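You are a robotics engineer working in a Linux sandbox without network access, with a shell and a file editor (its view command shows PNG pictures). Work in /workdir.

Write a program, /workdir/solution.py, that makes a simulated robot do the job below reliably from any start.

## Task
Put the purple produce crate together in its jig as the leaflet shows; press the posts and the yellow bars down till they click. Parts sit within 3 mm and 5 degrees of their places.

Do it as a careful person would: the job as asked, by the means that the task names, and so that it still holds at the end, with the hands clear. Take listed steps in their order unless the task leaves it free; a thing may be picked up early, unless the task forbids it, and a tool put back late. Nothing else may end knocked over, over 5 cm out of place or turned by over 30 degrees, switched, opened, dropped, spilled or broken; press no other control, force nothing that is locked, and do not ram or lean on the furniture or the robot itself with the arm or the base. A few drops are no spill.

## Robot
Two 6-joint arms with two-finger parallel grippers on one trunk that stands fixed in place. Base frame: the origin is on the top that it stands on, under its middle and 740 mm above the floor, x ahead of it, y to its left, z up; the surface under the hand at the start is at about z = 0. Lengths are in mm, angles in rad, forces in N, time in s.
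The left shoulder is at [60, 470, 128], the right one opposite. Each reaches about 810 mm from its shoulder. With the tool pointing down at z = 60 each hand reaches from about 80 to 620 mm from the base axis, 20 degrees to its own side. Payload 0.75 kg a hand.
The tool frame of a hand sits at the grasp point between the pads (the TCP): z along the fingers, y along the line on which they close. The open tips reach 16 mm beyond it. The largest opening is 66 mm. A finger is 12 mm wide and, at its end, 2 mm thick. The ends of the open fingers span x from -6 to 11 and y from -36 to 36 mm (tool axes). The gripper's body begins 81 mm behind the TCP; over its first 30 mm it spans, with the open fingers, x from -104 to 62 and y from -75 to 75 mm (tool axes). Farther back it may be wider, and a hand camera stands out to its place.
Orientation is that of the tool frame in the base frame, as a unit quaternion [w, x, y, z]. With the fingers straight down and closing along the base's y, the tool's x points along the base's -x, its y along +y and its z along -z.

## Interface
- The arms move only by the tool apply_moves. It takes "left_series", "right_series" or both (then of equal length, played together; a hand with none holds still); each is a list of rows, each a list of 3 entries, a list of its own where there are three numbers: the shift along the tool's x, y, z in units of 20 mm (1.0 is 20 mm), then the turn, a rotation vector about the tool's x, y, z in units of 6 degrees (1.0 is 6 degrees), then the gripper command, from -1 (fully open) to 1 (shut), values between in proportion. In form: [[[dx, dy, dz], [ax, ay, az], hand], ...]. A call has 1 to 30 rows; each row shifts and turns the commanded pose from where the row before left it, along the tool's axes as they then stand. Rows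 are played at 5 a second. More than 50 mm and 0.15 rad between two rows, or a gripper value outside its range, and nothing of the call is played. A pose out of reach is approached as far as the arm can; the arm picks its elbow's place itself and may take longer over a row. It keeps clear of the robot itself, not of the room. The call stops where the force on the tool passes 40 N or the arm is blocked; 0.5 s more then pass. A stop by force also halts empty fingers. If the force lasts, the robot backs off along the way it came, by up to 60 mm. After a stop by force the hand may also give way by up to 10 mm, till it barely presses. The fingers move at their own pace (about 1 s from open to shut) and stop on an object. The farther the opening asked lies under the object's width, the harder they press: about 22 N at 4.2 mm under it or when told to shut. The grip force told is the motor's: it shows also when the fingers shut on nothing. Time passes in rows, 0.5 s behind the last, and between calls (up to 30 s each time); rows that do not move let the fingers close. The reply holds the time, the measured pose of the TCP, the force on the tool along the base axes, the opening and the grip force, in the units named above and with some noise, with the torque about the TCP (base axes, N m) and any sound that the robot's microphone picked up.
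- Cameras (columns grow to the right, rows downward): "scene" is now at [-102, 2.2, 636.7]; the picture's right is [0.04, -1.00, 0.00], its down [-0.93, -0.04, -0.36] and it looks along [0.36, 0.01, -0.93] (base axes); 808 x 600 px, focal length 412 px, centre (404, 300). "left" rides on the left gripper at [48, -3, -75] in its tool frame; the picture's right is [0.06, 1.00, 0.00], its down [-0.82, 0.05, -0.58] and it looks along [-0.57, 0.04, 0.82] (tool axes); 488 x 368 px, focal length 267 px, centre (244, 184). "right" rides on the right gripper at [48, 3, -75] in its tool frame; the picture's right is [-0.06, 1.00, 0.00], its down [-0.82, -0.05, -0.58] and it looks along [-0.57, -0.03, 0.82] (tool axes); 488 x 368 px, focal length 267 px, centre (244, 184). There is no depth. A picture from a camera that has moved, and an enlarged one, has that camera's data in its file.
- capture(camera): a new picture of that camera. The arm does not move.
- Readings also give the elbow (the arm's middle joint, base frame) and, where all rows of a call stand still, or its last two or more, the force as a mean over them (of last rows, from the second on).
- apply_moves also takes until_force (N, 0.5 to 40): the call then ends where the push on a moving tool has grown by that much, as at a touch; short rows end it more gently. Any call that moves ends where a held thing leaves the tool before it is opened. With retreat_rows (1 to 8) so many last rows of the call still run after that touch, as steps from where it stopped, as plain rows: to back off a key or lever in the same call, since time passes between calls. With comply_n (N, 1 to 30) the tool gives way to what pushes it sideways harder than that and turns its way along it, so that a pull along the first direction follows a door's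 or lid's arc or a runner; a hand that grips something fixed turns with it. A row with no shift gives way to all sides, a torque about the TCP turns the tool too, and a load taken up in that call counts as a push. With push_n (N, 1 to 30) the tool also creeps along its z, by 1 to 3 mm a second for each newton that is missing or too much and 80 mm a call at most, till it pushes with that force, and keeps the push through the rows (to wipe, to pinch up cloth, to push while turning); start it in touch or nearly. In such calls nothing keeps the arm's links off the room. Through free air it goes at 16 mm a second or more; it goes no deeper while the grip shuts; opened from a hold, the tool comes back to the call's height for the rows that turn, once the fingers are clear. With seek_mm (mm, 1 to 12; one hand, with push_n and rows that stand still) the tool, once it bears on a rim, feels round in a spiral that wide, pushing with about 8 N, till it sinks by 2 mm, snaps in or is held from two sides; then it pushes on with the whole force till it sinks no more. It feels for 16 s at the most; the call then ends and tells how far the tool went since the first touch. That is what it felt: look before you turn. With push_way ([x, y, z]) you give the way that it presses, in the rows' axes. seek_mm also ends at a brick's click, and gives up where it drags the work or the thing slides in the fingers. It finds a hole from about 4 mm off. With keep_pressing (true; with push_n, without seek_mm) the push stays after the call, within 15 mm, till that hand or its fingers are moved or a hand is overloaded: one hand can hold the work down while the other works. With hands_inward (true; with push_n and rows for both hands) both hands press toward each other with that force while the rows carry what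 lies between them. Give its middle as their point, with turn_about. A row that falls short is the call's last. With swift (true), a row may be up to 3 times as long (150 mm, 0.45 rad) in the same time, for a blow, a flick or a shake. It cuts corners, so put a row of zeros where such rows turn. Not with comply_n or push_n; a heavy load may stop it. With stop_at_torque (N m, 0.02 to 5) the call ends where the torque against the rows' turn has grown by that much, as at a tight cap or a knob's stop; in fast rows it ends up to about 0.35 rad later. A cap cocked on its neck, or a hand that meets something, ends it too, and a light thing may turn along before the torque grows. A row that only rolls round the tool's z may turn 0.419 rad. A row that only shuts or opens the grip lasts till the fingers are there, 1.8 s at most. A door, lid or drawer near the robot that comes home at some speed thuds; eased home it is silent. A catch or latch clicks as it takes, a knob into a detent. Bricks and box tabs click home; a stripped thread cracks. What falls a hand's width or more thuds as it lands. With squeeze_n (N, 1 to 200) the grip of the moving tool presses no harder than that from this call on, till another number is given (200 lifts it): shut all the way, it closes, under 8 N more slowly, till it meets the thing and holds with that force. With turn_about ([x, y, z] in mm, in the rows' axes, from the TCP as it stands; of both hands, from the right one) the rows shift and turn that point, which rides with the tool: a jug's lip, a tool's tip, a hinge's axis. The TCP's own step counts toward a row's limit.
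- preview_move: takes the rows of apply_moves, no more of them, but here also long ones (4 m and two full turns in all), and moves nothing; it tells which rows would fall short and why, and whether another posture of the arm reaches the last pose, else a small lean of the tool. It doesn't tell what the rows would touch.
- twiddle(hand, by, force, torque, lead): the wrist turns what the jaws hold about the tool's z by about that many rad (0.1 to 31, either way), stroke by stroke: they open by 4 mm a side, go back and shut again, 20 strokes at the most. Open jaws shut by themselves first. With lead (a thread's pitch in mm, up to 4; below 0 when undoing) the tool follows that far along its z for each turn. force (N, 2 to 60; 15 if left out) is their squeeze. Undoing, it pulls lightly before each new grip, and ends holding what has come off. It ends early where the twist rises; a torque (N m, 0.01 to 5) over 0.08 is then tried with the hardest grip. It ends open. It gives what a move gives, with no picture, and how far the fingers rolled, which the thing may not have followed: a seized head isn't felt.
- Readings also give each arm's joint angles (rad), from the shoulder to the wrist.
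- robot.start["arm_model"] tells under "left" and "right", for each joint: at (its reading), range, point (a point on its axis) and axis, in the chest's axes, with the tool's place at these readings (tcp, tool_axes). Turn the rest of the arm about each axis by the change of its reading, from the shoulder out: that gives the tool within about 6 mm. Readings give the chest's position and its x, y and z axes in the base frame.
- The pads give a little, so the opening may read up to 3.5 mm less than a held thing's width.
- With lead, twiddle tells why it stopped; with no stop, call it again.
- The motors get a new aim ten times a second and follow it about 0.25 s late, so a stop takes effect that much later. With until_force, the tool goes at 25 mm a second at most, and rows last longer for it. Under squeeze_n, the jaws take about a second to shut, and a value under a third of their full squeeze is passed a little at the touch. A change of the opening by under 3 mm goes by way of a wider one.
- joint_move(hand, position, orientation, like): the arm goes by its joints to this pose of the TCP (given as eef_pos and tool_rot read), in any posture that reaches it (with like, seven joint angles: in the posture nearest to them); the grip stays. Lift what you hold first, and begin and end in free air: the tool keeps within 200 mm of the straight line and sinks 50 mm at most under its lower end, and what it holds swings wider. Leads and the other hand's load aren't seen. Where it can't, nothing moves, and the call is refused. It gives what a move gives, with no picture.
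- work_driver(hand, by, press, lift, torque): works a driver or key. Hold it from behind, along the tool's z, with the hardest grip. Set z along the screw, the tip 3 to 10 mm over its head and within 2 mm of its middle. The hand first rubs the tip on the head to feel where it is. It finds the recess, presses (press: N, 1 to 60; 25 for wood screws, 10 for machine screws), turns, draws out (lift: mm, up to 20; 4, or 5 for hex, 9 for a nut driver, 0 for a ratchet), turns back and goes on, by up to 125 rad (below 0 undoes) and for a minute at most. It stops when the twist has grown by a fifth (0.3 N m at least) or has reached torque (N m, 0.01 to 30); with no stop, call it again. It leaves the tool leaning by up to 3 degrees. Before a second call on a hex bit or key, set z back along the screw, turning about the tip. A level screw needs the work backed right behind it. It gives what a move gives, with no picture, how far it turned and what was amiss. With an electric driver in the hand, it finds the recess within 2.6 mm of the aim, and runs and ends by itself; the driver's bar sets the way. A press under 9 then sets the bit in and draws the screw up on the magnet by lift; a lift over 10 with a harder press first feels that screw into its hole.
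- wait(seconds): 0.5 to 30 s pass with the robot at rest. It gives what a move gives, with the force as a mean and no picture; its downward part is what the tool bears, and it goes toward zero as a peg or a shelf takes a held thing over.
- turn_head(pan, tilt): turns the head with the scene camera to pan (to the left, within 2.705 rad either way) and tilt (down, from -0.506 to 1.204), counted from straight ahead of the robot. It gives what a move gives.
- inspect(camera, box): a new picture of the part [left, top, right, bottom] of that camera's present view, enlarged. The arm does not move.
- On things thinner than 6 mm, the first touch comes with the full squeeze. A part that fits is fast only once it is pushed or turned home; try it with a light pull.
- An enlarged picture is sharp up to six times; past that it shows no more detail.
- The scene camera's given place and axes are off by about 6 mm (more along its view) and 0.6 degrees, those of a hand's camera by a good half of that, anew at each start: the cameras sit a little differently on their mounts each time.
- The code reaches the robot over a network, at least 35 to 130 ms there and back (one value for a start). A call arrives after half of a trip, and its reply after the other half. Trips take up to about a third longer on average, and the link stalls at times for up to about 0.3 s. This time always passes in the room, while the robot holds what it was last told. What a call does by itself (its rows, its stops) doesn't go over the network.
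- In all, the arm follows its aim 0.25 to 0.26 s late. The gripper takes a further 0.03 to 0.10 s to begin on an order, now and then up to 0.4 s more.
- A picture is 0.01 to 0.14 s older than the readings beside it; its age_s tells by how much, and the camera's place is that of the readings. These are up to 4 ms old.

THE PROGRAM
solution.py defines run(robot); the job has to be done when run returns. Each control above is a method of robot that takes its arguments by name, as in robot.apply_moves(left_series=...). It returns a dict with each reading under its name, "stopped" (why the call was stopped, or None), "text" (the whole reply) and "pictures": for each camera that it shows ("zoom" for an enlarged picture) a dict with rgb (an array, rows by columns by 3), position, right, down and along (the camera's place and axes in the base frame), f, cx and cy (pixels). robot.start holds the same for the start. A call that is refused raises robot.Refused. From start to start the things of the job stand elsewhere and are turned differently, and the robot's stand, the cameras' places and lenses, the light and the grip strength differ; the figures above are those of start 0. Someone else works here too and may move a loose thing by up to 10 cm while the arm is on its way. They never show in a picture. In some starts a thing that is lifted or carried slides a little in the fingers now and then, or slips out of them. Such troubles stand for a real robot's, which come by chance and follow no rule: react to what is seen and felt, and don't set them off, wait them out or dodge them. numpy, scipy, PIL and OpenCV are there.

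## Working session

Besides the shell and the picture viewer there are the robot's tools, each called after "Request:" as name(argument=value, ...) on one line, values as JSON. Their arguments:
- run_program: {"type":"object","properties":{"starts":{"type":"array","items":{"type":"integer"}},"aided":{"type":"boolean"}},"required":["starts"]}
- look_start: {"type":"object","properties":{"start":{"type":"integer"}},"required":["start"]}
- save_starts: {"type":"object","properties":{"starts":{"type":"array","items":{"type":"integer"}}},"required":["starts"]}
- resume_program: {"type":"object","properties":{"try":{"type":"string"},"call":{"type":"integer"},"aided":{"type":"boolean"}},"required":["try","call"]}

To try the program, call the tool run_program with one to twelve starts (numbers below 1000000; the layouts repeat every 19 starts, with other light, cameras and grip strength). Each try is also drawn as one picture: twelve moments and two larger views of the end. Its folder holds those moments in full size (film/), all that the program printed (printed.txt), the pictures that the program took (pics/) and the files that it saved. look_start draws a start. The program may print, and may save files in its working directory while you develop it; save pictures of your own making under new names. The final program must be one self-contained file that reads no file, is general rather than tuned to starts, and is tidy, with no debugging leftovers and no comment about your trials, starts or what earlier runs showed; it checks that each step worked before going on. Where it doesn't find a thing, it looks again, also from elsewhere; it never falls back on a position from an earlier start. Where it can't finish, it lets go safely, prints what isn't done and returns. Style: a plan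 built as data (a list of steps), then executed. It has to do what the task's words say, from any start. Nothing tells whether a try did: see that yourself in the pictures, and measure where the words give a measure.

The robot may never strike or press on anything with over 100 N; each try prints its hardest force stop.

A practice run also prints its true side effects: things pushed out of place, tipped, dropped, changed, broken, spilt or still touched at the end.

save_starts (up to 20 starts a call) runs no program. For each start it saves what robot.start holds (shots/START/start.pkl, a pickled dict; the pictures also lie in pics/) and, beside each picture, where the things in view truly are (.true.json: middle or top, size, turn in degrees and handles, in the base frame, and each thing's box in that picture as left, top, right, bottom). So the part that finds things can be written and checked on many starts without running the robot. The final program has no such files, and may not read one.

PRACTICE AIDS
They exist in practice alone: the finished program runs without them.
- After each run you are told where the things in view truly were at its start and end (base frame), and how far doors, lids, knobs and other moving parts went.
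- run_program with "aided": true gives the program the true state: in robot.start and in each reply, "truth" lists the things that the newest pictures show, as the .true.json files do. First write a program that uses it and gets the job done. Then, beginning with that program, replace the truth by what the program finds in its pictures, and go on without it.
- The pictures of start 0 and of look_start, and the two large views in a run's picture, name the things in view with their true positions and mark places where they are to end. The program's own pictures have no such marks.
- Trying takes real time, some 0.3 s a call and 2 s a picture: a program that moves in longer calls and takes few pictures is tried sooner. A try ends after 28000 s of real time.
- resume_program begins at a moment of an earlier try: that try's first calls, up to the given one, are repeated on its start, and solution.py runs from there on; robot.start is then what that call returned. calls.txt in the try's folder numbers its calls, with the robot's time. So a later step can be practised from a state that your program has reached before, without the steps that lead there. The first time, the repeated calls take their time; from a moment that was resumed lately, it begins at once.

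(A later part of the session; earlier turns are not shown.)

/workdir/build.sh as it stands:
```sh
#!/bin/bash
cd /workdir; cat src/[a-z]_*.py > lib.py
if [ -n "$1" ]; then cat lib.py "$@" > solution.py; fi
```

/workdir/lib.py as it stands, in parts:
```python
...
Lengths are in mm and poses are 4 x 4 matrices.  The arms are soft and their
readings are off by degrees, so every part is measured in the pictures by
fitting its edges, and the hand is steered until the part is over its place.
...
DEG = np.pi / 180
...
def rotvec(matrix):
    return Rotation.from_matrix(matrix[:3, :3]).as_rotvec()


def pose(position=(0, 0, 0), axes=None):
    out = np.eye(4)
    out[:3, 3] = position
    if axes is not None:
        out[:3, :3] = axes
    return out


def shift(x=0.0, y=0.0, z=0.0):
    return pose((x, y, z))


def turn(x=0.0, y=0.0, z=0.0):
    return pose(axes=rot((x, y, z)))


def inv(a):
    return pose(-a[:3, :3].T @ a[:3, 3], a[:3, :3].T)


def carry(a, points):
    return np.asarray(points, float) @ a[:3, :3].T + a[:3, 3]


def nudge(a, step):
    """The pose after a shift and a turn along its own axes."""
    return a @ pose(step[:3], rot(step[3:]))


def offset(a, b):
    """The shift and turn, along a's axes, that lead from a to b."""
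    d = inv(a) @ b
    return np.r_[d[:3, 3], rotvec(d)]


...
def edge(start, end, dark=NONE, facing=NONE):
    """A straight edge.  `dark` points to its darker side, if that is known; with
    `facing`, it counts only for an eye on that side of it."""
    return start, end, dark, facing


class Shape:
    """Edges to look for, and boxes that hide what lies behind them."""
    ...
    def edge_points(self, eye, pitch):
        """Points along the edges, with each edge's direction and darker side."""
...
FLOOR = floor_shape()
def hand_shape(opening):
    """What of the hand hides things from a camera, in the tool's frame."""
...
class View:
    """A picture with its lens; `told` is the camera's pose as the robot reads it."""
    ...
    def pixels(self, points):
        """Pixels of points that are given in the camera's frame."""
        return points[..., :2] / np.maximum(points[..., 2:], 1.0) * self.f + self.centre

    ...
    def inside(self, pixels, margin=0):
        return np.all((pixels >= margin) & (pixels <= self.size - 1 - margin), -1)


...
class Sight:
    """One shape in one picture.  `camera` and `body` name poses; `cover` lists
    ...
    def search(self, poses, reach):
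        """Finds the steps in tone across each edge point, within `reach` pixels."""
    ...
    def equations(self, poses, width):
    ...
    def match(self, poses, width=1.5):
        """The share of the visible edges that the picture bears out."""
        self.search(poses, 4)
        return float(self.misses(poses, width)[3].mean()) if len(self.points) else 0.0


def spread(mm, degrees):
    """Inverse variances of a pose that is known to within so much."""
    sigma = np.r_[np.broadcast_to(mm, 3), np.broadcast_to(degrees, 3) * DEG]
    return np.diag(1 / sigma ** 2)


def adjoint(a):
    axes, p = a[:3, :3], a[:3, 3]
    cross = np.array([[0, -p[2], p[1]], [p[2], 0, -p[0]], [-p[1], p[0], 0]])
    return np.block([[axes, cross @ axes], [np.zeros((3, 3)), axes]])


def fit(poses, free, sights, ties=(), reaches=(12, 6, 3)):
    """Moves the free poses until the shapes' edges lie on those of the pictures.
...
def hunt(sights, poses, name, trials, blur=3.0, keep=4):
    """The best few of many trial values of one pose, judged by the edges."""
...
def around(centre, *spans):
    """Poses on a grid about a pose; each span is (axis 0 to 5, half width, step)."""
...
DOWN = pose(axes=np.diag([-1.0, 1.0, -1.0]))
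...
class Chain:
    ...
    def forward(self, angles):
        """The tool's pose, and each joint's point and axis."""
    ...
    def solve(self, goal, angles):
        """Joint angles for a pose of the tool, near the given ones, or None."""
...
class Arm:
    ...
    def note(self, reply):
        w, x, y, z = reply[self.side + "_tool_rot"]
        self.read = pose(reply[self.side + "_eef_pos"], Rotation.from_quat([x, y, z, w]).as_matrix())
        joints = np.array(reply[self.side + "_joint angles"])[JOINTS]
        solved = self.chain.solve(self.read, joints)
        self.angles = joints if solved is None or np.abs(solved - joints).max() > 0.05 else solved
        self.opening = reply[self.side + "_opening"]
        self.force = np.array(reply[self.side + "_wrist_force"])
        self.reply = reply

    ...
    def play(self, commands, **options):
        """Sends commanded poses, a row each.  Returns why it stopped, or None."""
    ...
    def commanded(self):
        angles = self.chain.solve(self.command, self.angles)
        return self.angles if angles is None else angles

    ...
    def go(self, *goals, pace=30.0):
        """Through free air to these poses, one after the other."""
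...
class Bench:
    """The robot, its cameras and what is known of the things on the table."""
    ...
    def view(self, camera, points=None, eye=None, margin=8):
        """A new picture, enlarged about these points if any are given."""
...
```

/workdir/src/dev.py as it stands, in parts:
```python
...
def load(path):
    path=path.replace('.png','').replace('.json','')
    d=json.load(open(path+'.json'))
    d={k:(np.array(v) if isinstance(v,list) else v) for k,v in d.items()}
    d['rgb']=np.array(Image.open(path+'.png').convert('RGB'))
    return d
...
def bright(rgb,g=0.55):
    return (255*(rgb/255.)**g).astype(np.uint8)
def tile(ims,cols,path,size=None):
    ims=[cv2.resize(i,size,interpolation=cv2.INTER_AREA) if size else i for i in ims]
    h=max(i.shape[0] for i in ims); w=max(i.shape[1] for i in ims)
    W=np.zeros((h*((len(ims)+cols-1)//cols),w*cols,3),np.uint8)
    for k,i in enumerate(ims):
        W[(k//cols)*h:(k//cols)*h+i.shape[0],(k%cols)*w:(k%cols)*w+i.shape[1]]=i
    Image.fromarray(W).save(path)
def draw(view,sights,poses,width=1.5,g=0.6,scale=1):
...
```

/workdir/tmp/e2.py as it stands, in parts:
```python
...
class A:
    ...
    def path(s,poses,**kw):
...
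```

```bash
cd /workdir; head -24 runs/005_start0/printed.txt | cut -c1-150; cat > tmp/t7.py <<'EOF'
import sys,time; sys.path[:0]=['/workdir','/workdir/src']
from lib import *; from dev import *
L=pickle.load(open('runs/005_start0/log.pkl','rb'))
tile([bright(L[k][0]['rgb']) for k in ('post_a0','post_b0','post_a1','post_b1')],2,'tmp/a.png')
tile([bright(L[k][0]['rgb'],.8) for k in ('wall_a1','wall_a2')],2,'tmp/b.png')
tile([bright(L[k][0]['rgb']) for k in ('fz_right_66','fz_right_30','fz_right_0','above','held2','held3','wabove','wat','wheld2')],3,'tmp/c.png')
EOF
python3 tmp/t7.py
```

```text
None [ 0.048 -0.032  2.601 -0.006  0.006 -0.   ]
None [ 0.356  0.004  2.208  0.     0.006 -0.   ]
floor 0.8701194426394363 [[ 9.99993772e-01 -3.52930699e-03 -4.17318782e-08  1.95927328e+02]
 [ 3.52930699e-03  9.99993772e-01  3.96057618e-08 -6.30334020e-01]
 [ 4.15918373e-08 -3.97527998e-08  1.00000000e+00  2.39999870e+01]
 [ 0.00000000e+00  0.00000000e+00  0.00000000e+00  1.00000000e+00]]
find_hand left 0.87 332 [-4.532  3.374 -4.081 -0.079  0.008 -0.058]
find_hand left 0.87 270 [ 5.017e+00  4.950e-01  4.650e-01  2.000e-03 -1.500e-02 -3.000e-03]
find_hand left 0.91 287 [ 0.181  0.314  0.197 -0.005  0.     0.002]
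find_hand right 0.88 351 [ 2.788 -1.111 -3.96   0.034 -0.    -0.012]
find_hand right 0.85 263 [ 9.627e+00  2.846e+00  1.097e+00 -9.000e-03  3.000e-03 -1.000e-03]
find_hand right 0.92 282 [-0.028 -0.567 -0.426  0.003 -0.003  0.001]
   settle [ 1.84 -0.92  7.13] [0.67 0.96 0.05] [ -0.3 -13.   -9.4  -2.    2.   -0.6]
   settle [ 1.49 -1.5   0.65] [ 0.18  0.33 -0.16] [ 1.3  2.  -4.8 -1.3 -3.6  4.3]
   settle [-0.72  0.48  0.94] [-0.01 -0.16 -0.05] [-0.7 -2.2 -0.6  1.7  4.9 -0.3]
   settle [-0.12  0.64 -0.55] [-0.14 -0.06  0.43] [-0.4  0.4  1.4 -1.2  0.5 -7.6]
   settle [ 0.72  0.82 -0.27] [ 0.21 -0.02 -0.27] [-4.9 -1.   2.2  3.1 -3.2 -1. ]
   settle [-1.2  -0.91  0.56] [-0.24 -0.06  0.07] [ 5.6  0.7 -2.8 -2.6  5.6  5.2]
   settle [ 3.18 -0.92  6.13] [0.71 0.93 0.01] [ -3.3 -12.3  -7.3  -1.1  -0.8  -3. ]
   settle [ 1.04 -2.23  2.54] [ 0.32  0.42 -0.09] [ 3.2 -2.6 -6.2 -0.4 -0.5  5. ]
   settle [-0.59  1.74  0.45] [-0.2  -0.1   0.14] [-1.8 -3.1  2.4 -1.7  4.4 -3.5]
   settle [ 0.98 -0.13 -0.06] [ 0.03 -0.19  0.14] [-3.   3.9 -4.8  2.9  3.  -6.7]
   settle [-0.92 -0.86 -0.86] [ 0.04 -0.08 -0.08] [ 2.8  1.2  1.7  1.5 -2.3  3.5]
time: 74.6
```

View /workdir/tmp/a.png

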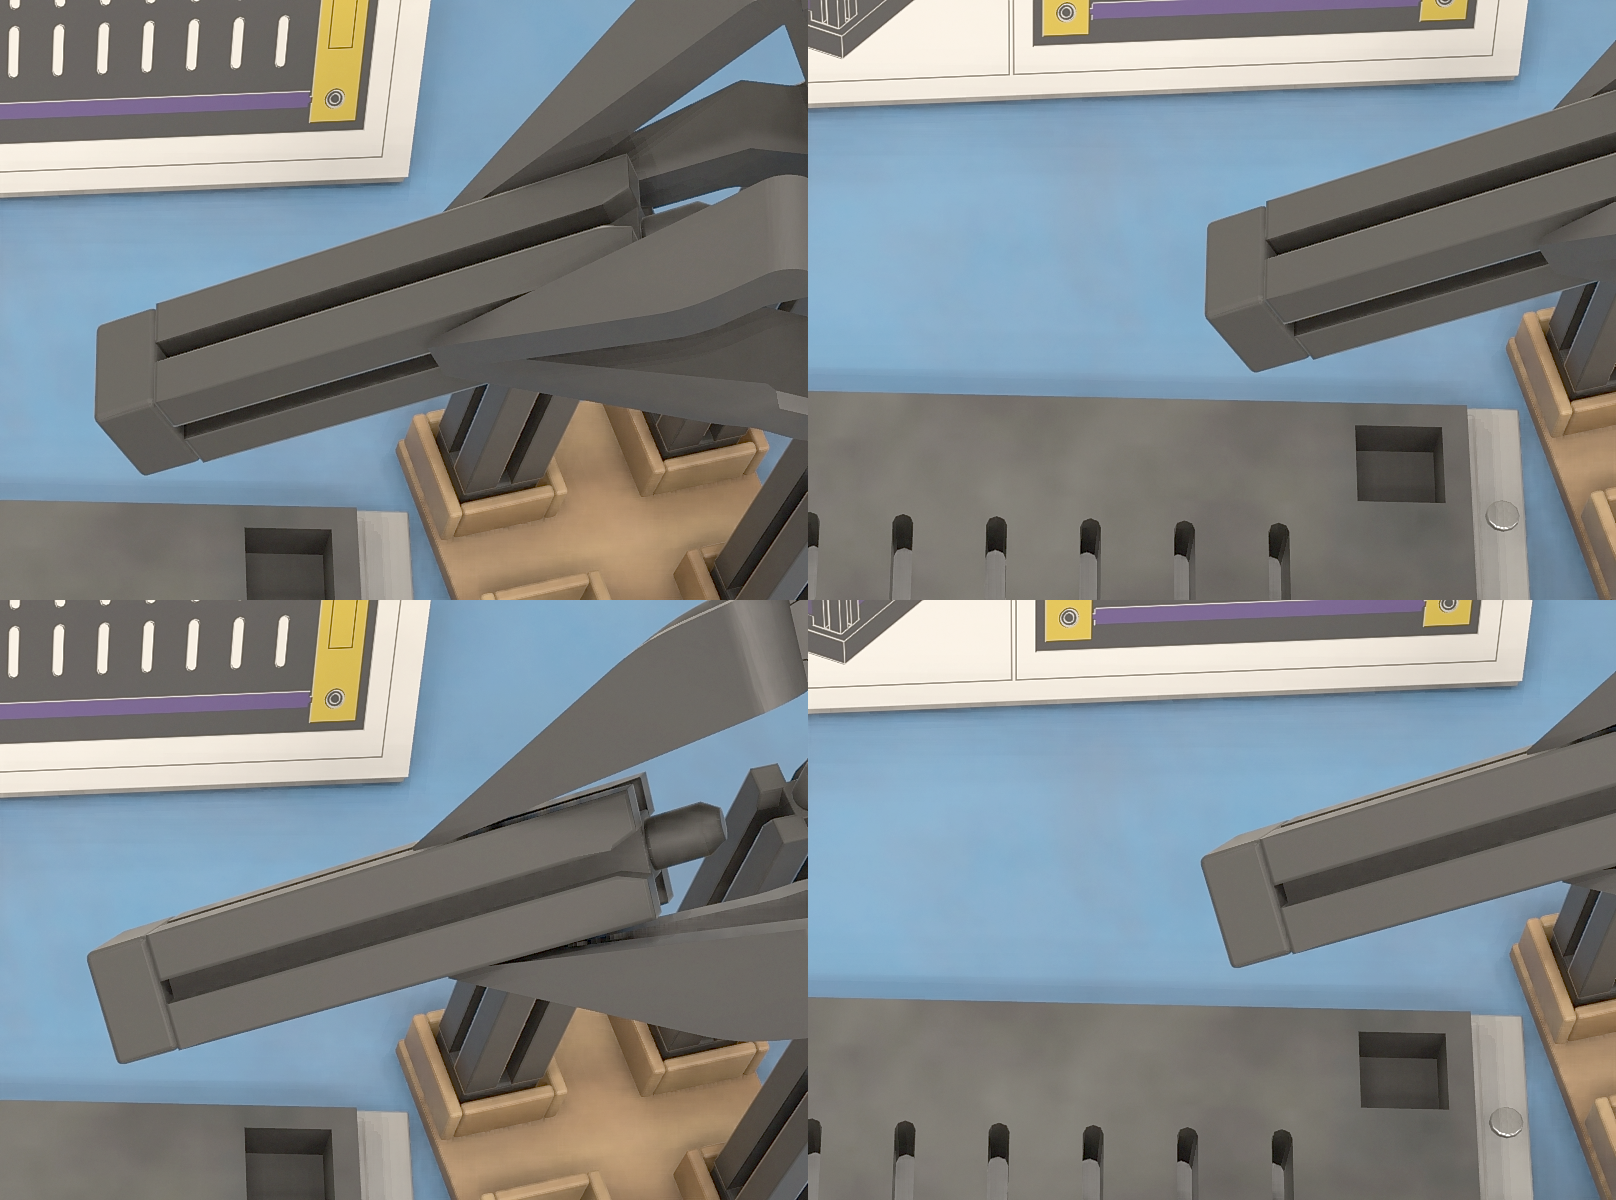

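View /workdir/tmp/b.png

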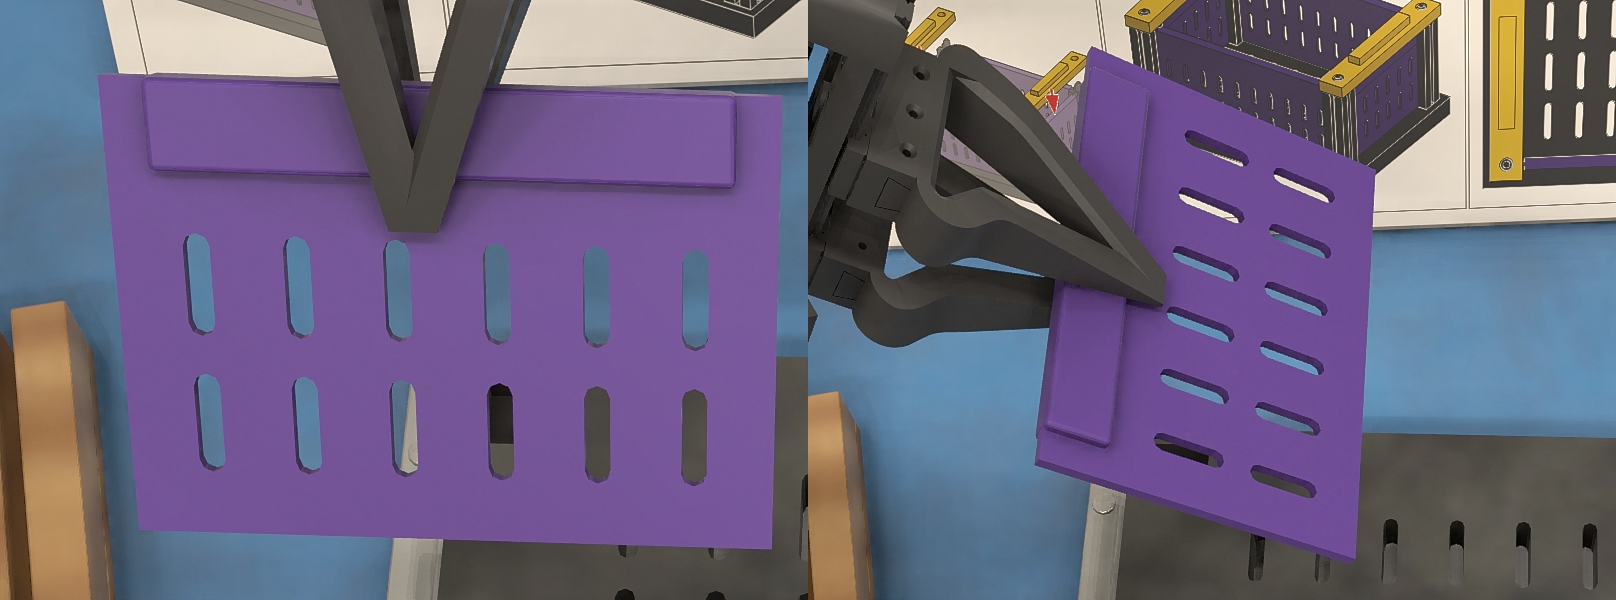

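View /workdir/tmp/c.png

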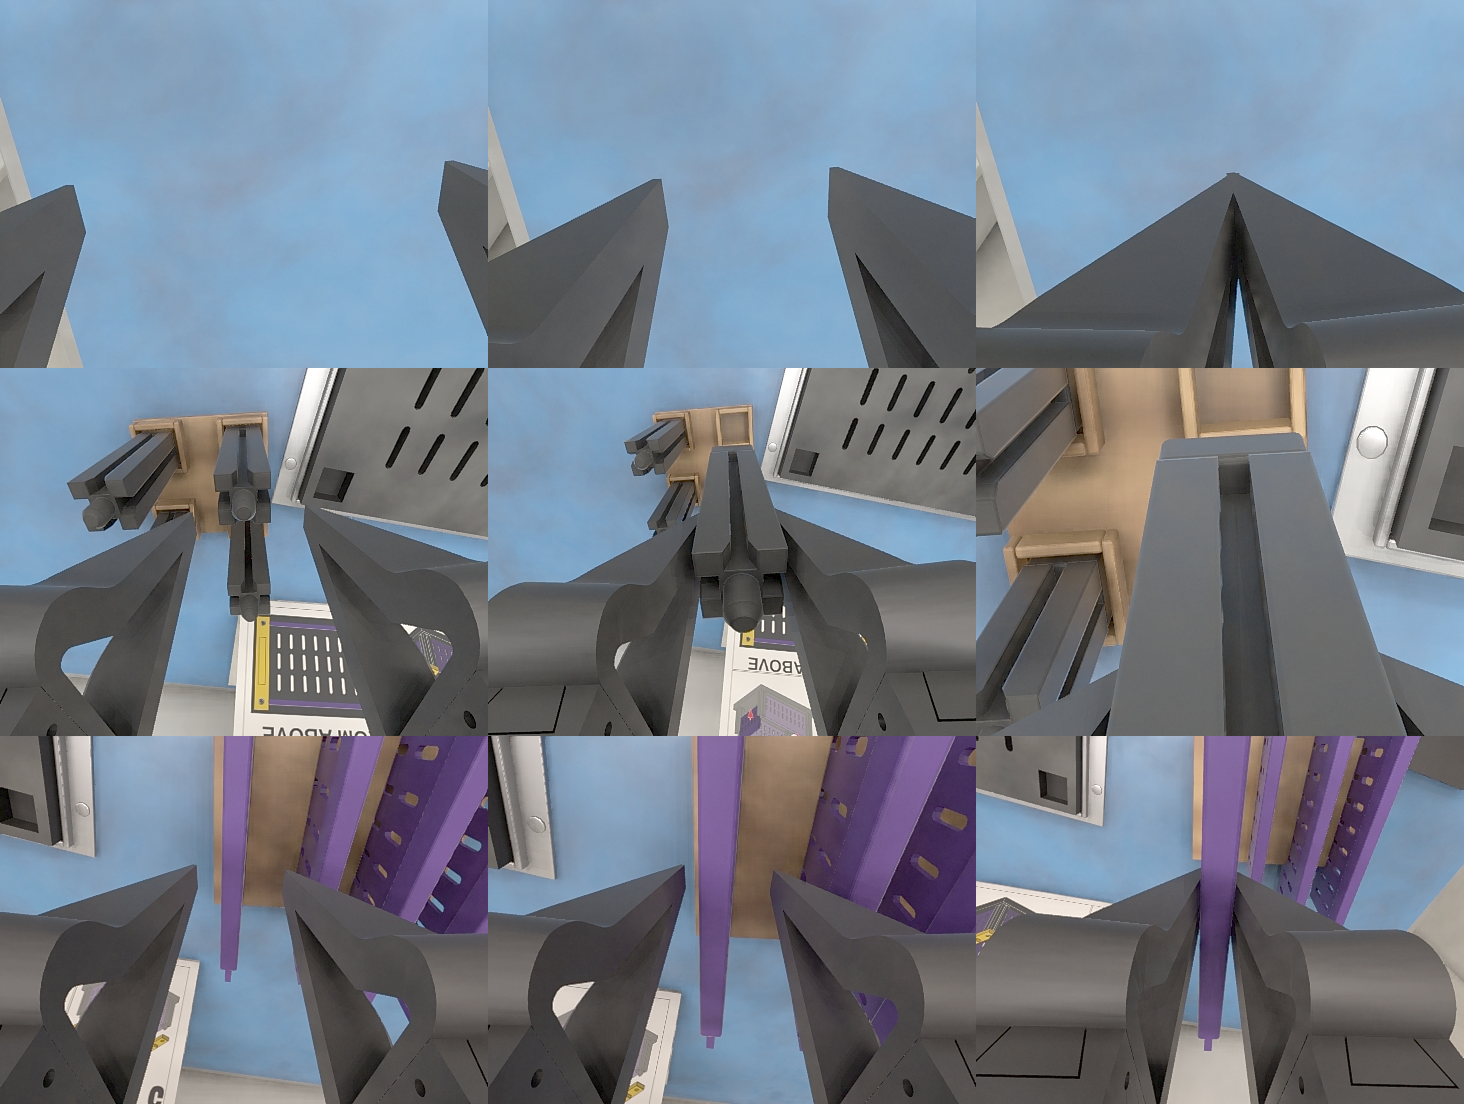

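```bash
cd /workdir; cat > tmp/shp.py <<'EOF'
def box_edges(lo,hi):
    c=np.array([lo,hi],float); out=[]
    for ax in range(3):
        for i in (0,1):
            for j in (0,1):
                a=np.zeros(3); a[(ax+1)%3]=c[i,(ax+1)%3]; a[(ax+2)%3]=c[j,(ax+2)%3]; b=a.copy(); a[ax]=c[0,ax]; b[ax]=c[1,ax]
                out.append(edge(a,b))
    return out
def post(g=2.6,flare=100,mouth=5,top=108,foot=14,core=6,bot=0.3,half=12):
    E=[];B=[((-12,-12,0.3),(12,12,foot)),((-core,-core,0),(core,core,top)),((-4,-4,top),(4,4,121))]
    for k in range(4):
        R=turn(z=k*np.pi/2); es=[((half,half,foot),(half,half,top)),((11.7,-11,bot),(11.7,11,bot)),((half,-g,foot),(half,g,foot)),((core,-2,top),(core,2,top))]
        for s in (1,-1):
            es+=[((half,s*g,foot),(half,s*g,flare)),((half,s*g,flare),(half,s*mouth,top)),((half,s*mouth,top),(half,s*half,top)),((half,s*mouth,top),(core,s*mouth,top))]
        E+=[edge(*carry(R,e)) for e in es]
        for lo,hi in (((g,g,0),(12,12,flare)),((mouth,mouth,flare),(12,12,top))):
            c=carry(R,[lo,hi]); B.append((c.min(0),c.max(0)))
    return Shape(E,B)
def wall(L=68.5,t=2,rl=58.5,rt=4.7,rz=76,H=94,pitch=20.3,n=6,sw=2.5,z1=23,z2=53,sl=10):
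    E=box_edges((-L,-t,0),(L,t,H))+box_edges((-rl,-rt,rz),(rl,rt,H-.3))
    for i in range(n):
        x=(i-(n-1)/2)*pitch
        for z in (z1,z2):
            for s in (1,-1):
                for a in (1,-1):
                    E.append(edge((x+a*sw,s*t,z-sl+2.5),(x+a*sw,s*t,z+sl-2.5),facing=(0,s,0)))
                    E.append(edge((x-.7,s*t,z+a*sl),(x+.7,s*t,z+a*sl),facing=(0,s,0)))
    return Shape(E,[((-L,-t,0),(L,t,H)),((-rl,-rt,rz),(rl,rt,H-.3))])
def shapefit(make,par,P,free,S,ties,reaches=(6,4,3,3)):
    par=dict(par); names=list(par); own=[s for s in S if s.shape is not FLOOR]
    for reach in reaches:
      for it in range(2):
        sh=make(**par)
        for s in own: s.shape=sh
        n=6*len(free); N=np.eye(n+len(names))*1e-2; N[:n,:n]*=1e-3; b=np.zeros(len(N))
        for s in S:
            s.search(P,reach); sl,gap,w=s.equations(P,max(.3*reach,.8)); J=np.zeros((len(gap),len(N)))
            for i,f in enumerate(free):
                if f in sl: J[:,6*i:6*i+6]=sl[f]
            if s in own:
                eye=inv(inv(P[s.camera])@P[s.body])[:3,3]; pitch=np.clip(11/(s.view.f/max(np.linalg.norm(eye),60)),1.5,8)
                p0=sh.edge_points(eye,pitch)[0]; idx=[np.argmin(np.linalg.norm(p0-p,axis=1)) for p in s.points]
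                for k,nm in enumerate(names):
                    p1=make(**{**par,nm:par[nm]+1e-5}).edge_points(eye,pitch)[0]
                    if len(p1)==len(p0): J[:,n+k]=np.sum(sl[s.body][:,:3]*(p1-p0)[idx]/1e-5,1)
            N+=J.T@(J*w[:,None]); b+=J.T@(gap*w)
        for a,bb,e,W in ties:
            now=P[bb] if a is None else inv(P[a])@P[bb]; J=np.zeros((6,len(N)))
            if bb in free: J[:,6*free.index(bb):6*free.index(bb)+6]=np.eye(6)
            if a in free: J[:,6*free.index(a):6*free.index(a)+6]=-adjoint(inv(now))
            N+=J.T@W@J; b+=J.T@W@offset(now,e)
        x=np.linalg.solve(N,b); P=dict(P)
        for i,f in enumerate(free): P[f]=nudge(P[f],x[6*i:6*i+6])
        for k,nm in enumerate(names): par[nm]+=x[n+k]
    sh=make(**par)
    for s in own: s.shape=sh
    print({k:round(float(v),2) for k,v in par.items()},np.sqrt(np.diag(np.linalg.inv(N)))[n:].round(2))
    return P,par
def locate(P,name,S,spans,blur=5):
    res=[fit(dict(P,**{name:c}),[name],S,[(None,name,c,spread(5,3))],(14,10,6,4,3))[0] for c in hunt(S,P,name,around(P[name],*spans),blur)]
    return max(res,key=lambda Q:sum(s.match(Q) for s in S))
EOF
cat > tmp/t8.py <<'EOF'
import sys,time; sys.path[:0]=['/workdir','/workdir/src']
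from lib import *; from dev import *
exec(open('tmp/shp.py').read())
L=pickle.load(open('runs/005_start0/log.pkl','rb'))
P=dict(L['poses']); S=[]; free=[]
for k in ('post_a0','post_a1','held2','held3'):
    v=View(L[k][0]); T,M,op=L[k][1]['right']; P['t'+k]=T; P[k]=T@shift(z=89)@DOWN; P['e'+k]=T@M
    s=Sight(v,'scene' if 'post' in k else 'e'+k,post(),k,[(hand_shape(op),'t'+k)])
    P=locate(P,k,[s],[(0,6,1),(1,6,1),(2,6,1.5)]); S.append(s); free.append(k); print(k,s.match(P),six(inv(T)@P[k]@DOWN))
ties=[]
P,par=shapefit(post,dict(g=2.6,flare=100,mouth=5,top=108,foot=14,core=6,bot=.3),P,free,S,[(None,k,P[k],spread(5,3)) for k in free])
for k in free: print(k,six(inv(P['t'+k])@P[k]@DOWN))
ims=[draw(s.view,S,P) for s in S[:2]]
S=[];free=[]
for k in ('wall_a0','wall_a1','wall_a2'):
    v=View(L[k][0]); T,M,op=L[k][1]['left']; P['t'+k]=T; P[k]=T@shift(z=87)@DOWN
    s=Sight(v,'scene',wall(),k,[(hand_shape(op),'t'+k)])
    P=locate(P,k,[s],[(0,8,1),(1,6,1),(2,8,1),(4,3*DEG,DEG)]); S.append(s); free.append(k); print(k,s.match(P),six(inv(T)@P[k]@DOWN))
P,par=shapefit(wall,dict(t=2,rl=58.5,rt=4.7,rz=76,H=94,pitch=20.3,sw=2.5,z1=23,z2=53,sl=10),P,free,S,[(None,k,P[k],spread(5,3)) for k in free],(10,8,6,4,3,3))
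for k in free: print(k,six(inv(P['t'+k])@P[k]@DOWN))
tile(ims+[draw(s.view,S,P) for s in S[1:]],2,'tmp/a.png')
EOF
python3 tmp/t8.py
```

```text
post_a0 0.6858771892908964 [ 4.85 -2.7  88.83 -0.39 -2.17 -0.33]
post_a1 0.7468101338502516 [ 2.25  1.46 87.42  0.95  0.13  1.13]
held2 0.6766891565219069 [-3.08  1.64 89.42  0.77  0.07  0.23]
held3 0.708297019167913 [-2.72  1.79 86.9   1.07 -0.19 -2.44]
{'g': 2.37, 'flare': 102.9, 'mouth': 4.43, 'top': 108.29, 'foot': 13.78, 'core': 6.05, 'bot': -0.01} [0.02 2.44 0.27 2.26 2.28 0.5  2.28]
post_a0 [ 5.37 -3.12 88.55  0.6  -0.77 -0.14]
post_a1 [ 4.25  1.55 87.85  1.09  0.62  0.82]
held2 [-3.07  1.45 89.28  0.96 -0.09  0.76]
held3 [-2.77  1.36 86.88  1.07 -0.26  0.68]
wall_a0 0.5199329136871034 [-4.96 -2.48 86.07  1.48  1.   -0.72]
wall_a1 0.6490049613552777 [-6.15  0.66 88.05  1.69 -0.15 -0.15]
wall_a2 0.6204496720916044 [-2.58  6.02 85.64 -0.14 -0.64 -0.17]
{'t': 1.76, 'rl': 58.42, 'rt': 4.37, 'rz': 76.52, 'H': 94.5, 'pitch': 20.57, 'sw': 2.75, 'z1': 24.03, 'z2': 53.02, 'sl': 10.35} [0.12 0.17 0.29 0.17 0.16 0.02 0.03 0.13 0.16 0.08]
wall_a0 [-5.09 -1.37 88.15 -0.01  0.18 -0.18]
wall_a1 [-6.05  1.94 88.53  0.61 -0.08 -0.54]
wall_a2 [-3.47  7.18 86.34 -0.37 -0.72  0.06]
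```

View /workdir/tmp/a.png

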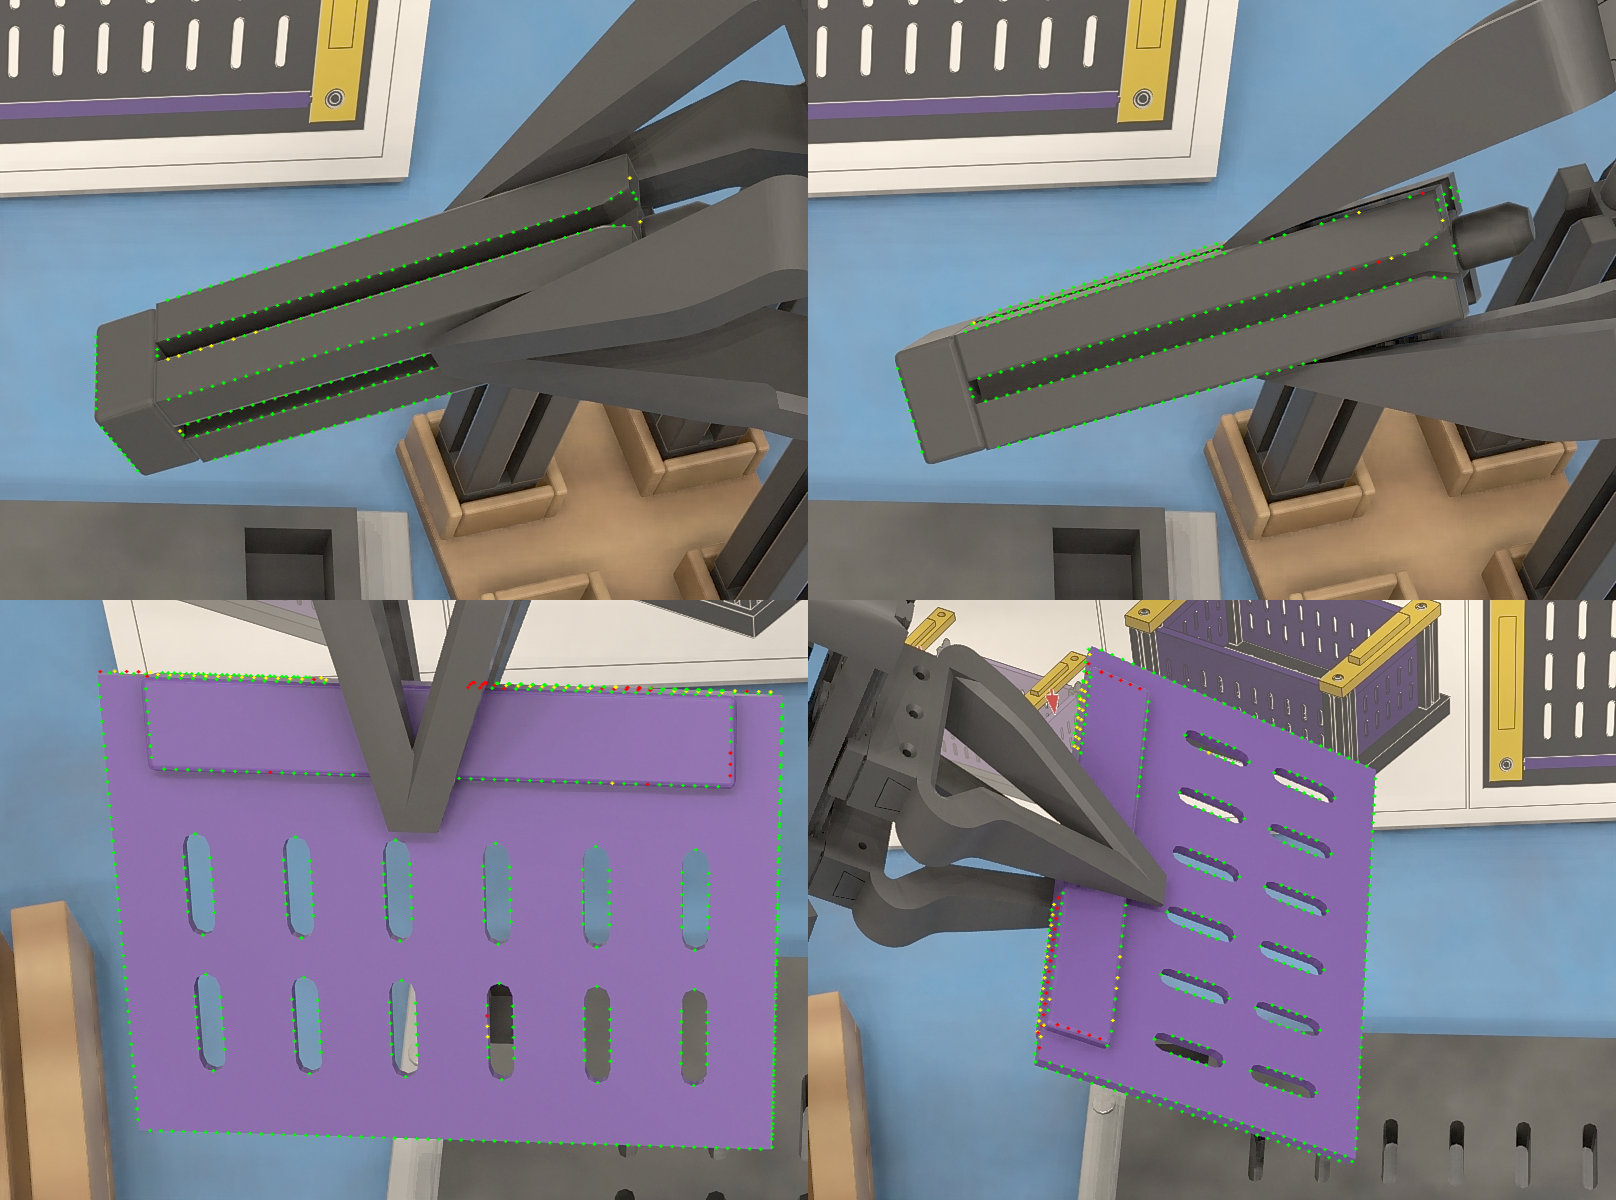

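```bash
cd /workdir; cat > tmp/e4.py <<'EOF'
np.set_printoptions(precision=1,suppress=True,linewidth=170)
def run(robot):
    b=Bench(robot); R=b.arms['right']
    R.note(robot.joint_move(hand='right',position=R.reply['right_eef_pos'],orientation=R.reply['right_tool_rot']))
    G=shift(200,-115,150)@DOWN
    R.go(shift(z=80)@G,G)
    aim=R.commanded(); F=lambda q:R.chain.forward(q)[0]
    def show(t): print(t,(R.angles-aim)*1000,R.read[:3,3]-G[:3,3],R.force)
    lead=np.array([1,1,1,1,-1,1])*R.SLACK
    for i in range(5):
        R.play([F(aim-s*lead) for s in (1.2,1.2,.6,.25,.08,0,0)]); show('same')
    for i in range(5):
        R.play([F(aim-s*lead) for s in (1.2,1.2,1.2,.8,.6,.5,.4,.3,.25,.2,.15,.1,.05,0,0)]); show('slow')
    for i in range(6):
        R.play([R.command@shift(z=0.001)]); show('tiny')
    for j in (0,2,4):
        q=aim.copy()
        for i in range(10):
            q[j]+=0.0007*np.sign(lead[j]); R.play([F(q)]); show(f'j{j} {(q-aim)[j]*1000:.1f}')
        R.play([F(aim-s*lead) for s in (1.2,1.2,.6,.25,.08,0,0)])
    for i in range(5):
        R.play([F(aim-s*lead*.6) for s in (1.2,-1.1,1,-.9,.8,-.7,.6,-.5,.4,-.3,.2,-.1,0,0) for _ in (0,1)]); show('dither')
EOF
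./build.sh tmp/e4.py
```

```text
(no output)
```

Request:
run_program(starts=[0])

```text
start 0: the program ran to its end; ended at 97 s after 56 calls; force stops 0; side effects: none; picture: runs/006_start0/film.png
truly, at the start (base frame, mm): long crate wall middle [215.0, 388.0, 55.0], turned 13.0 degrees; long crate wall middle [224.0, 345.0, 55.0], turned 13.0 degrees; short crate wall middle [234.0, 302.0, 55.0], turned 13.0 degrees; short crate wall middle [243.0, 259.0, 55.0], turned 13.0 degrees; corner post middle [258.0, -189.0, 67.0], turned -76.0 degrees; corner post middle [319.0, -175.0, 67.0], turned -76.0 degrees; corner post middle [273.0, -250.0, 67.0], turned -76.0 degrees; corner post middle [333.0, -235.0, 67.0], turned -76.0 degrees; stacking bar middle [22.0, -153.0, 10.0], turned -15.0 degrees; stacking bar middle [122.0, -308.0, 10.0], turned 13.0 degrees; leaflet middle [507.0, 56.0, 133.0], turned -86.0 degrees; wall stand middle [229.0, 326.0, 15.0], turned -77.0 degrees; post block middle [296.0, -212.0, 10.0], turned -76.0 degrees; crate floor middle [199.0, 0.0, 14.0], turned -90.0 degrees
truly, at the end (base frame, mm): long crate wall middle [215.0, 388.0, 55.0], turned 13.0 degrees; long crate wall middle [224.0, 345.0, 55.0], turned 13.0 degrees; short crate wall middle [234.0, 302.0, 55.0], turned 13.0 degrees; short crate wall middle [243.0, 259.0, 55.0], turned 13.0 degrees; corner post middle [258.0, -189.0, 67.0], turned -76.0 degrees; corner post middle [319.0, -175.0, 67.0], turned -76.0 degrees; corner post middle [273.0, -250.0, 67.0], turned -76.0 degrees; corner post middle [333.0, -235.0, 67.0], turned -76.0 degrees; stacking bar middle [22.0, -153.0, 10.0], turned -15.0 degrees; stacking bar middle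 [122.0, -308.0, 10.0], turned 13.0 degrees; crate floor middle [199.0, 0.0, 14.0], turned -90.0 degrees; post block middle [296.0, -212.0, 10.0], turned -76.0 degrees; leaflet middle [507.0, 56.0, 133.0], turned -86.0 degrees; wall stand middle [229.0, 326.0, 15.0], turned -77.0 degrees
 3.4 -1.7 -2.3] [ 1.  -1.3 -3.2] [1.1 0.9 2.4]
j0 1.4 [-5.3  4.6  5.7  3.4 -2.5 -2.1] [ 0.9 -1.4 -3.4] [1.2 0.2 3.1]
j0 2.1 [-5.1  4.5  6.1  3.4 -2.8 -1.9] [ 0.8 -1.4 -3.5] [1.7 0.2 2.3]
j0 2.8 [-5.2  4.3  6.7  3.4 -3.2 -2. ] [ 0.8 -1.5 -3.6] [ 0.5 -0.6  1. ]
j0 3.5 [-4.9  4.3  7.1  3.4 -3.6 -3.7] [ 0.7 -1.5 -3.7] [-0.5  0.   0.6]
j0 4.2 [-4.3  6.6  6.5  3.8 -0.8 -3.3] [ 0.3 -1.7 -4.4] [-1.4 -3.   0.3]
j0 4.9 [-3.7  7.   6.   3.1  1.1 -2.4] [ 0.1 -1.9 -4.4] [-0.6 -1.4 -0.3]
j0 5.6 [-3.7  6.8  6.7  3.1  0.7 -2.5] [ 0.1 -2.  -4.5] [-0.9 -2.7  0.4]
j0 6.3 [-3.5  6.6  6.8  3.1  0.7 -2.2] [ 0.  -2.  -4.5] [-0.2 -1.7  0. ]
j0 7.0 [-4.4  7.4  5.8  5.   1.6 -3.6] [ 0.  -1.9 -4.5] [-1.4 -2.3 -0.3]
j2 0.7 [-5.5  5.2  2.8  1.5 -0.9 -5.8] [ 1.5 -1.1 -2.8] [0.4 0.3 2.2]
j2 1.4 [-5.2  5.9  4.   3.4 -2.1 -4. ] [ 1.  -1.  -3.4] [0.1 0.4 2.6]
j2 2.1 [-4.9  6.8  3.1  2.7 -0.3 -3.5] [ 1.  -1.1 -3.5] [0.3 1.3 2.4]
j2 2.8 [-4.7  6.1  9.9  1.1 -2.7 -3. ] [ 0.7 -2.5 -5.2] [0.7 1.3 1.4]
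j2 3.5 [-4.7  6.3 10.4  1.1 -3.3 -3. ] [ 0.7 -2.5 -5.4] [-0.2  0.7  1.1]
j2 4.2 [-4.4  7.5 10.3  2.7  2.7 -3.1] [-0.1 -3.4 -5.8] [-0.8 -3.3  0.3]
j2 4.9 [-4.5  9.1  8.9  3.8  5.1 -3.4] [-0.3 -3.4 -6. ] [-0.7 -1.5  0.4]
j2 5.6 [-4.5  9.2  9.1  3.8  4.7 -3.4] [-0.3 -3.4 -6.1] [-0.2 -0.4  0.8]
j2 6.3 [-4.5  9.2  9.4  3.8  4.4 -3.4] [-0.3 -3.4 -6.2] [0.7 2.1 1.8]
j2 7.0 [-4.5  9.2  9.4  3.8  4.4 -3.4] [-0.3 -3.4 -6.2] [0.7 1.2 2.1]
j4 -0.7 [-7.7  7.2  1.2  4.5  2.  -6.8] [ 1.7 -1.3 -3.1] [-0.4  0.7  2. ]
j4 -1.4 [-6.7  6.8  2.1  2.6  0.8 -7.4] [ 1.7 -1.3 -3.2] [1.  0.3 1.7]
j4 -2.1 [-6.6  6.5  2.8  2.6  0.3 -7.2] [ 1.6 -1.4 -3.3] [0.1 0.6 1.9]
j4 -2.8 [-6.6  6.7  3.3  2.6 -0.3 -7.2] [ 1.6 -1.4 -3.5] [-0.9 -0.9  0. ]
j4 -3.5 [-6.4  6.5  3.5  2.6 -0.3 -7. ] [ 1.5 -1.4 -3.5] [-1.2 -1.   0.1]
j4 -4.2 [-7.4  6.8  3.5  4.5  0.1 -8.5] [ 1.5 -1.5 -3.6] [ 0.  -0.9  1.5]
j4 -4.9 [-7.7 10.5  3.5  5.7 -0.9 -9.1] [ 1.5 -1.2 -5. ] [-0.5 -0.9  1.1]
j4 -5.6 [-6.1  9.3  4.7  3.4 -6.1 -7. ] [ 1.6 -0.5 -4.9] [0.7 0.5 1.4]
j4 -6.3 [-6.2  9.   5.1  3.4 -6.2 -7.1] [ 1.6 -0.6 -4.9] [1.5 0.8 0.9]
j4 -7.0 [-6.   8.9  5.5  3.4 -6.6 -6.8] [ 1.5 -0.6 -5. ] [0.5 1.  0.1]
dither [-5.7 12.1 10.8  3.1  2.  -2.5] [ 0.3 -3.5 -7.7] [-0.1 -1.9 -0.1]
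dither [-5.1 17.7  8.2  3.1 -1.  -1.8] [ 0.6 -2.1 -9.1] [ 0.1  0.3 -1.5]
dither [-6.2 15.1  4.3  2.6  1.  -6.8] [ 1.3 -1.7 -7. ] [ 0.5 -0.1  0.8]
dither [-2.4 11.5 14.3  3.1 -0.9 -3.2] [-1.  -3.4 -8.5] [-0.5 -0.2 -0.3]
dither [-5.2 14.1 10.5  5.7 -0.9 -2.6] [-0.1 -2.6 -8.4] [ 0.   0.3 -0.4]
```

```bash
cd /workdir; head -28 runs/006_start0/printed.txt
```

```text
same [-1.8  7.2 -2.9 -0.4  2.  -5.7] [ 0.9  0.2 -1.9] [0.3 0.5 1.9]
same [-1.1  1.2  7.3 -2.3 -3.  -2.6] [ 0.3 -1.6 -2.6] [ 0.1 -0.2  2.3]
same [-2.1  1.9  4.1 -0.4  0.4 -0. ] [ 0.4 -1.4 -1.9] [1.9 0.6 3.2]
same [-2.8  2.7  8.2 -1.2 -2.7 -6.5] [ 0.6 -2.  -3.4] [1.  0.7 2.5]
same [-4.5 10.9  2.9  1.1 -0.4 -4.7] [ 1.2 -1.  -5. ] [ 0.7 -2.9  1.3]
slow [-3.3  4.2  4.2  2.7  1.3 -5.9] [ 0.2 -1.5 -2.8] [ 0.  -0.6  1.9]
slow [-3.3  6.9 -2.2  0.7  4.2 -7.5] [ 1.  -0.5 -2. ] [1.2 0.2 3.1]
slow [-5.   6.8 -1.8 -0.4  1.2 -8.9] [ 2.  -0.4 -2.1] [ 0.2 -0.3  3.7]
slow [-4.7  8.5  2.3 -0.8  1.8 -8.5] [ 1.5 -1.5 -3.9] [-0.4 -1.5  1.4]
slow [-6.1  5.5  0.7  1.5  0.9 -4.5] [ 1.8 -1.  -2.3] [0.4 0.3 3.1]
tiny [-6.   5.2  1.8  1.5  0.1 -4.3] [ 1.7 -1.1 -2.5] [0.8 0.  3. ]
tiny [-6.7  5.6  1.5  3.4  0.6 -5.5] [ 1.6 -1.1 -2.6] [ 0.2 -0.4  2.4]
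tiny [-6.6  5.4  2.6  3.4 -0.2 -5.4] [ 1.5 -1.2 -2.8] [0.4 0.4 1.8]
tiny [-7.   5.7  2.5  3.4 -0.4 -5.9] [ 1.7 -1.2 -2.9] [ 0.6 -0.4  3.2]
tiny [-6.9  5.4  3.3  3.4 -0.8 -5.7] [ 1.6 -1.3 -3. ] [ 0.3 -0.2  2.1]
tiny [-6.7  5.4  3.9  3.4 -1.5 -5.5] [ 1.5 -1.3 -3.2] [0.8 0.4 2.5]
j0 0.7 [-5.4  4.8  4.7  3.4 -1.7 -2.3] [ 1.  -1.3 -3.2] [1.1 0.9 2.4]
j0 1.4 [-5.3  4.6  5.7  3.4 -2.5 -2.1] [ 0.9 -1.4 -3.4] [1.2 0.2 3.1]
j0 2.1 [-5.1  4.5  6.1  3.4 -2.8 -1.9] [ 0.8 -1.4 -3.5] [1.7 0.2 2.3]
j0 2.8 [-5.2  4.3  6.7  3.4 -3.2 -2. ] [ 0.8 -1.5 -3.6] [ 0.5 -0.6  1. ]
j0 3.5 [-4.9  4.3  7.1  3.4 -3.6 -3.7] [ 0.7 -1.5 -3.7] [-0.5  0.   0.6]
j0 4.2 [-4.3  6.6  6.5  3.8 -0.8 -3.3] [ 0.3 -1.7 -4.4] [-1.4 -3.   0.3]
j0 4.9 [-3.7  7.   6.   3.1  1.1 -2.4] [ 0.1 -1.9 -4.4] [-0.6 -1.4 -0.3]
j0 5.6 [-3.7  6.8  6.7  3.1  0.7 -2.5] [ 0.1 -2.  -4.5] [-0.9 -2.7  0.4]
j0 6.3 [-3.5  6.6  6.8  3.1  0.7 -2.2] [ 0.  -2.  -4.5] [-0.2 -1.7  0. ]
j0 7.0 [-4.4  7.4  5.8  5.   1.6 -3.6] [ 0.  -1.9 -4.5] [-1.4 -2.3 -0.3]
j2 0.7 [-5.5  5.2  2.8  1.5 -0.9 -5.8] [ 1.5 -1.1 -2.8] [0.4 0.3 2.2]
j2 1.4 [-5.2  5.9  4.   3.4 -2.1 -4. ] [ 1.  -1.  -3.4] [0.1 0.4 2.6]
```

```bash
cd /workdir; cat > tmp/t9.py <<'EOF'
import sys,time; sys.path[:0]=['/workdir','/workdir/src']
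from lib import *; from dev import *
from scipy.optimize import least_squares
exec(open('tmp/shp.py').read())
L=pickle.load(open('runs/005_start0/log.pkl','rb'))
def fing(p,op):
    E=[]; h=op/2+p[0]
    for s in (1,-1):
        A=(p[1],s*h,16); B=(p[2],s*h,16)
        E+=[edge(A,B,(0,s,0)),edge(B,(p[3],s*(h+p[4]),-20),(0,s,0)),edge((p[1],s*(h+p[5]),16),(p[6],s*(h+p[7]),-12),(0,-s,0))]
    return Shape(E)
p=np.array([0,6,-6,-17,2,2,14,12.])
V=[(h,View(L[f'{k}_{h}_{op}'][0]),L[f'{k}_{h}_{op}'][1][h]) for h in ('left','right') for k in ('fz','f') for op in (66,30)]
print([v[2][2] for v in V])
M={h:L[f'f_{h}_66'][1][h][1] for h in ('left','right')}
# silhouettes by distance to the dark mask's border
from scipy.ndimage import distance_transform_edt as edt, map_coordinates
def sdf(v):
    g=cv2.resize(v.rgb.astype(np.float32).max(2),None,fx=3,fy=3,interpolation=cv2.INTER_CUBIC); m=cv2.medianBlur((g<85).astype(np.uint8),5)>0
    return (edt(~m)-edt(m))/3
D=[sdf(v) for _,v,_ in V]
def res(x):
    out=[]
    for (h,v,(T,_,op)),d in zip(V,D):
        cam=nudge(M[h],x[8:14] if h=='left' else x[14:20]); e=fing(x[:8],op).edges
        pts=(e[:,None,0]+(e[:,None,1]-e[:,None,0])*np.linspace(0.03,.97,12)[:,None]).reshape(-1,3)
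        at=v.pixels(carry(inv(cam),pts)); out.append(map_coordinates(d,((at+.5)*3-.5).T[::-1],order=1,mode='nearest')*v.inside(at))
    return np.r_[np.concatenate(out),x[8:]/np.tile([3,3,3,.006,.006,.006],2),(x[1]+x[2])*10]
x=np.r_[p,np.zeros(12)]
for fs in (10,3,.7): x=least_squares(res,x,loss='cauchy',f_scale=fs,diff_step=None,x_scale=np.r_[np.ones(8),np.tile([1,1,1,.005,.005,.005],2)]).x
print(x,np.median(np.abs(res(x))))
p=x[:8]; ims=[]
for h,v,(T,_,op) in V[4:7]:
    ims.append(draw(v,[Sight(v,'eye',fing(p,op),'tool')],dict(tool=np.eye(4),eye=nudge(M[h],x[14:20]))))
tile(ims,3,'tmp/a.png')
def rd(r,h):
    q=r[h+'_tool_rot']; return pose(r[h+'_eef_pos'],Rotation.from_quat([q[1],q[2],q[3],q[0]]).as_matrix())
O=[]
for s in range(19):
    st=pickle.load(open(f'shots/{s}/start.pkl','rb'))
    for h in ('left','right'):
        v=View(st['pictures'][h]); m=inv(rd(st,h))@v.told; S=[Sight(v,'eye',fing(p,st[h+'_opening']),'tool')]; P=dict(tool=np.eye(4),eye=m)
        R=[fit(dict(P,eye=c),['eye'],S,[(None,'eye',m,spread(4,.4))],(8,6,4,3))[0] for c in hunt(S,P,'eye',around(m,(0,7,1),(1,7,1),(2,9,1.5)))]
        Q=max(R,key=S[0].match); O.append(np.r_[Q['eye'][:3,3]-m[:3,3],rotvec(Q['eye']@inv(m))/DEG,S[0].match(Q),m[:3,3]*[1,1 if h=='right' else -1,1],v.f])
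O=np.array(O); print(O.mean(0),O.std(0),O.min(0),O.max(0),sep='\n')
EOF
python3 tmp/t9.py
```

```text
[66.0, 29.9, 66.0, 29.9, 66.0, 30.0, 66.0, 30.0]
[ -0.05   4.85  -4.85 -18.5    3.85   2.46  11.33  12.33   1.14   4.17  -2.65  -0.     0.01   0.    -2.42   0.74  -6.17   0.01  -0.01   0.01] 0.24098377889534578
[ -2.74   0.24  -0.46  -0.02  -0.04   0.01   0.91  47.99   2.8  -74.04 266.7 ]
[2.78 2.22 2.59 0.06 0.04 0.11 0.06 0.66 0.7  0.4  0.  ]
[ -7.37  -3.66  -6.12  -0.12  -0.13  -0.21   0.66  46.4    1.75 -74.62 266.7 ]
[  3.76   8.05   4.56   0.13   0.05   0.26   0.98  48.98   3.79 -72.6  266.7 ]
```

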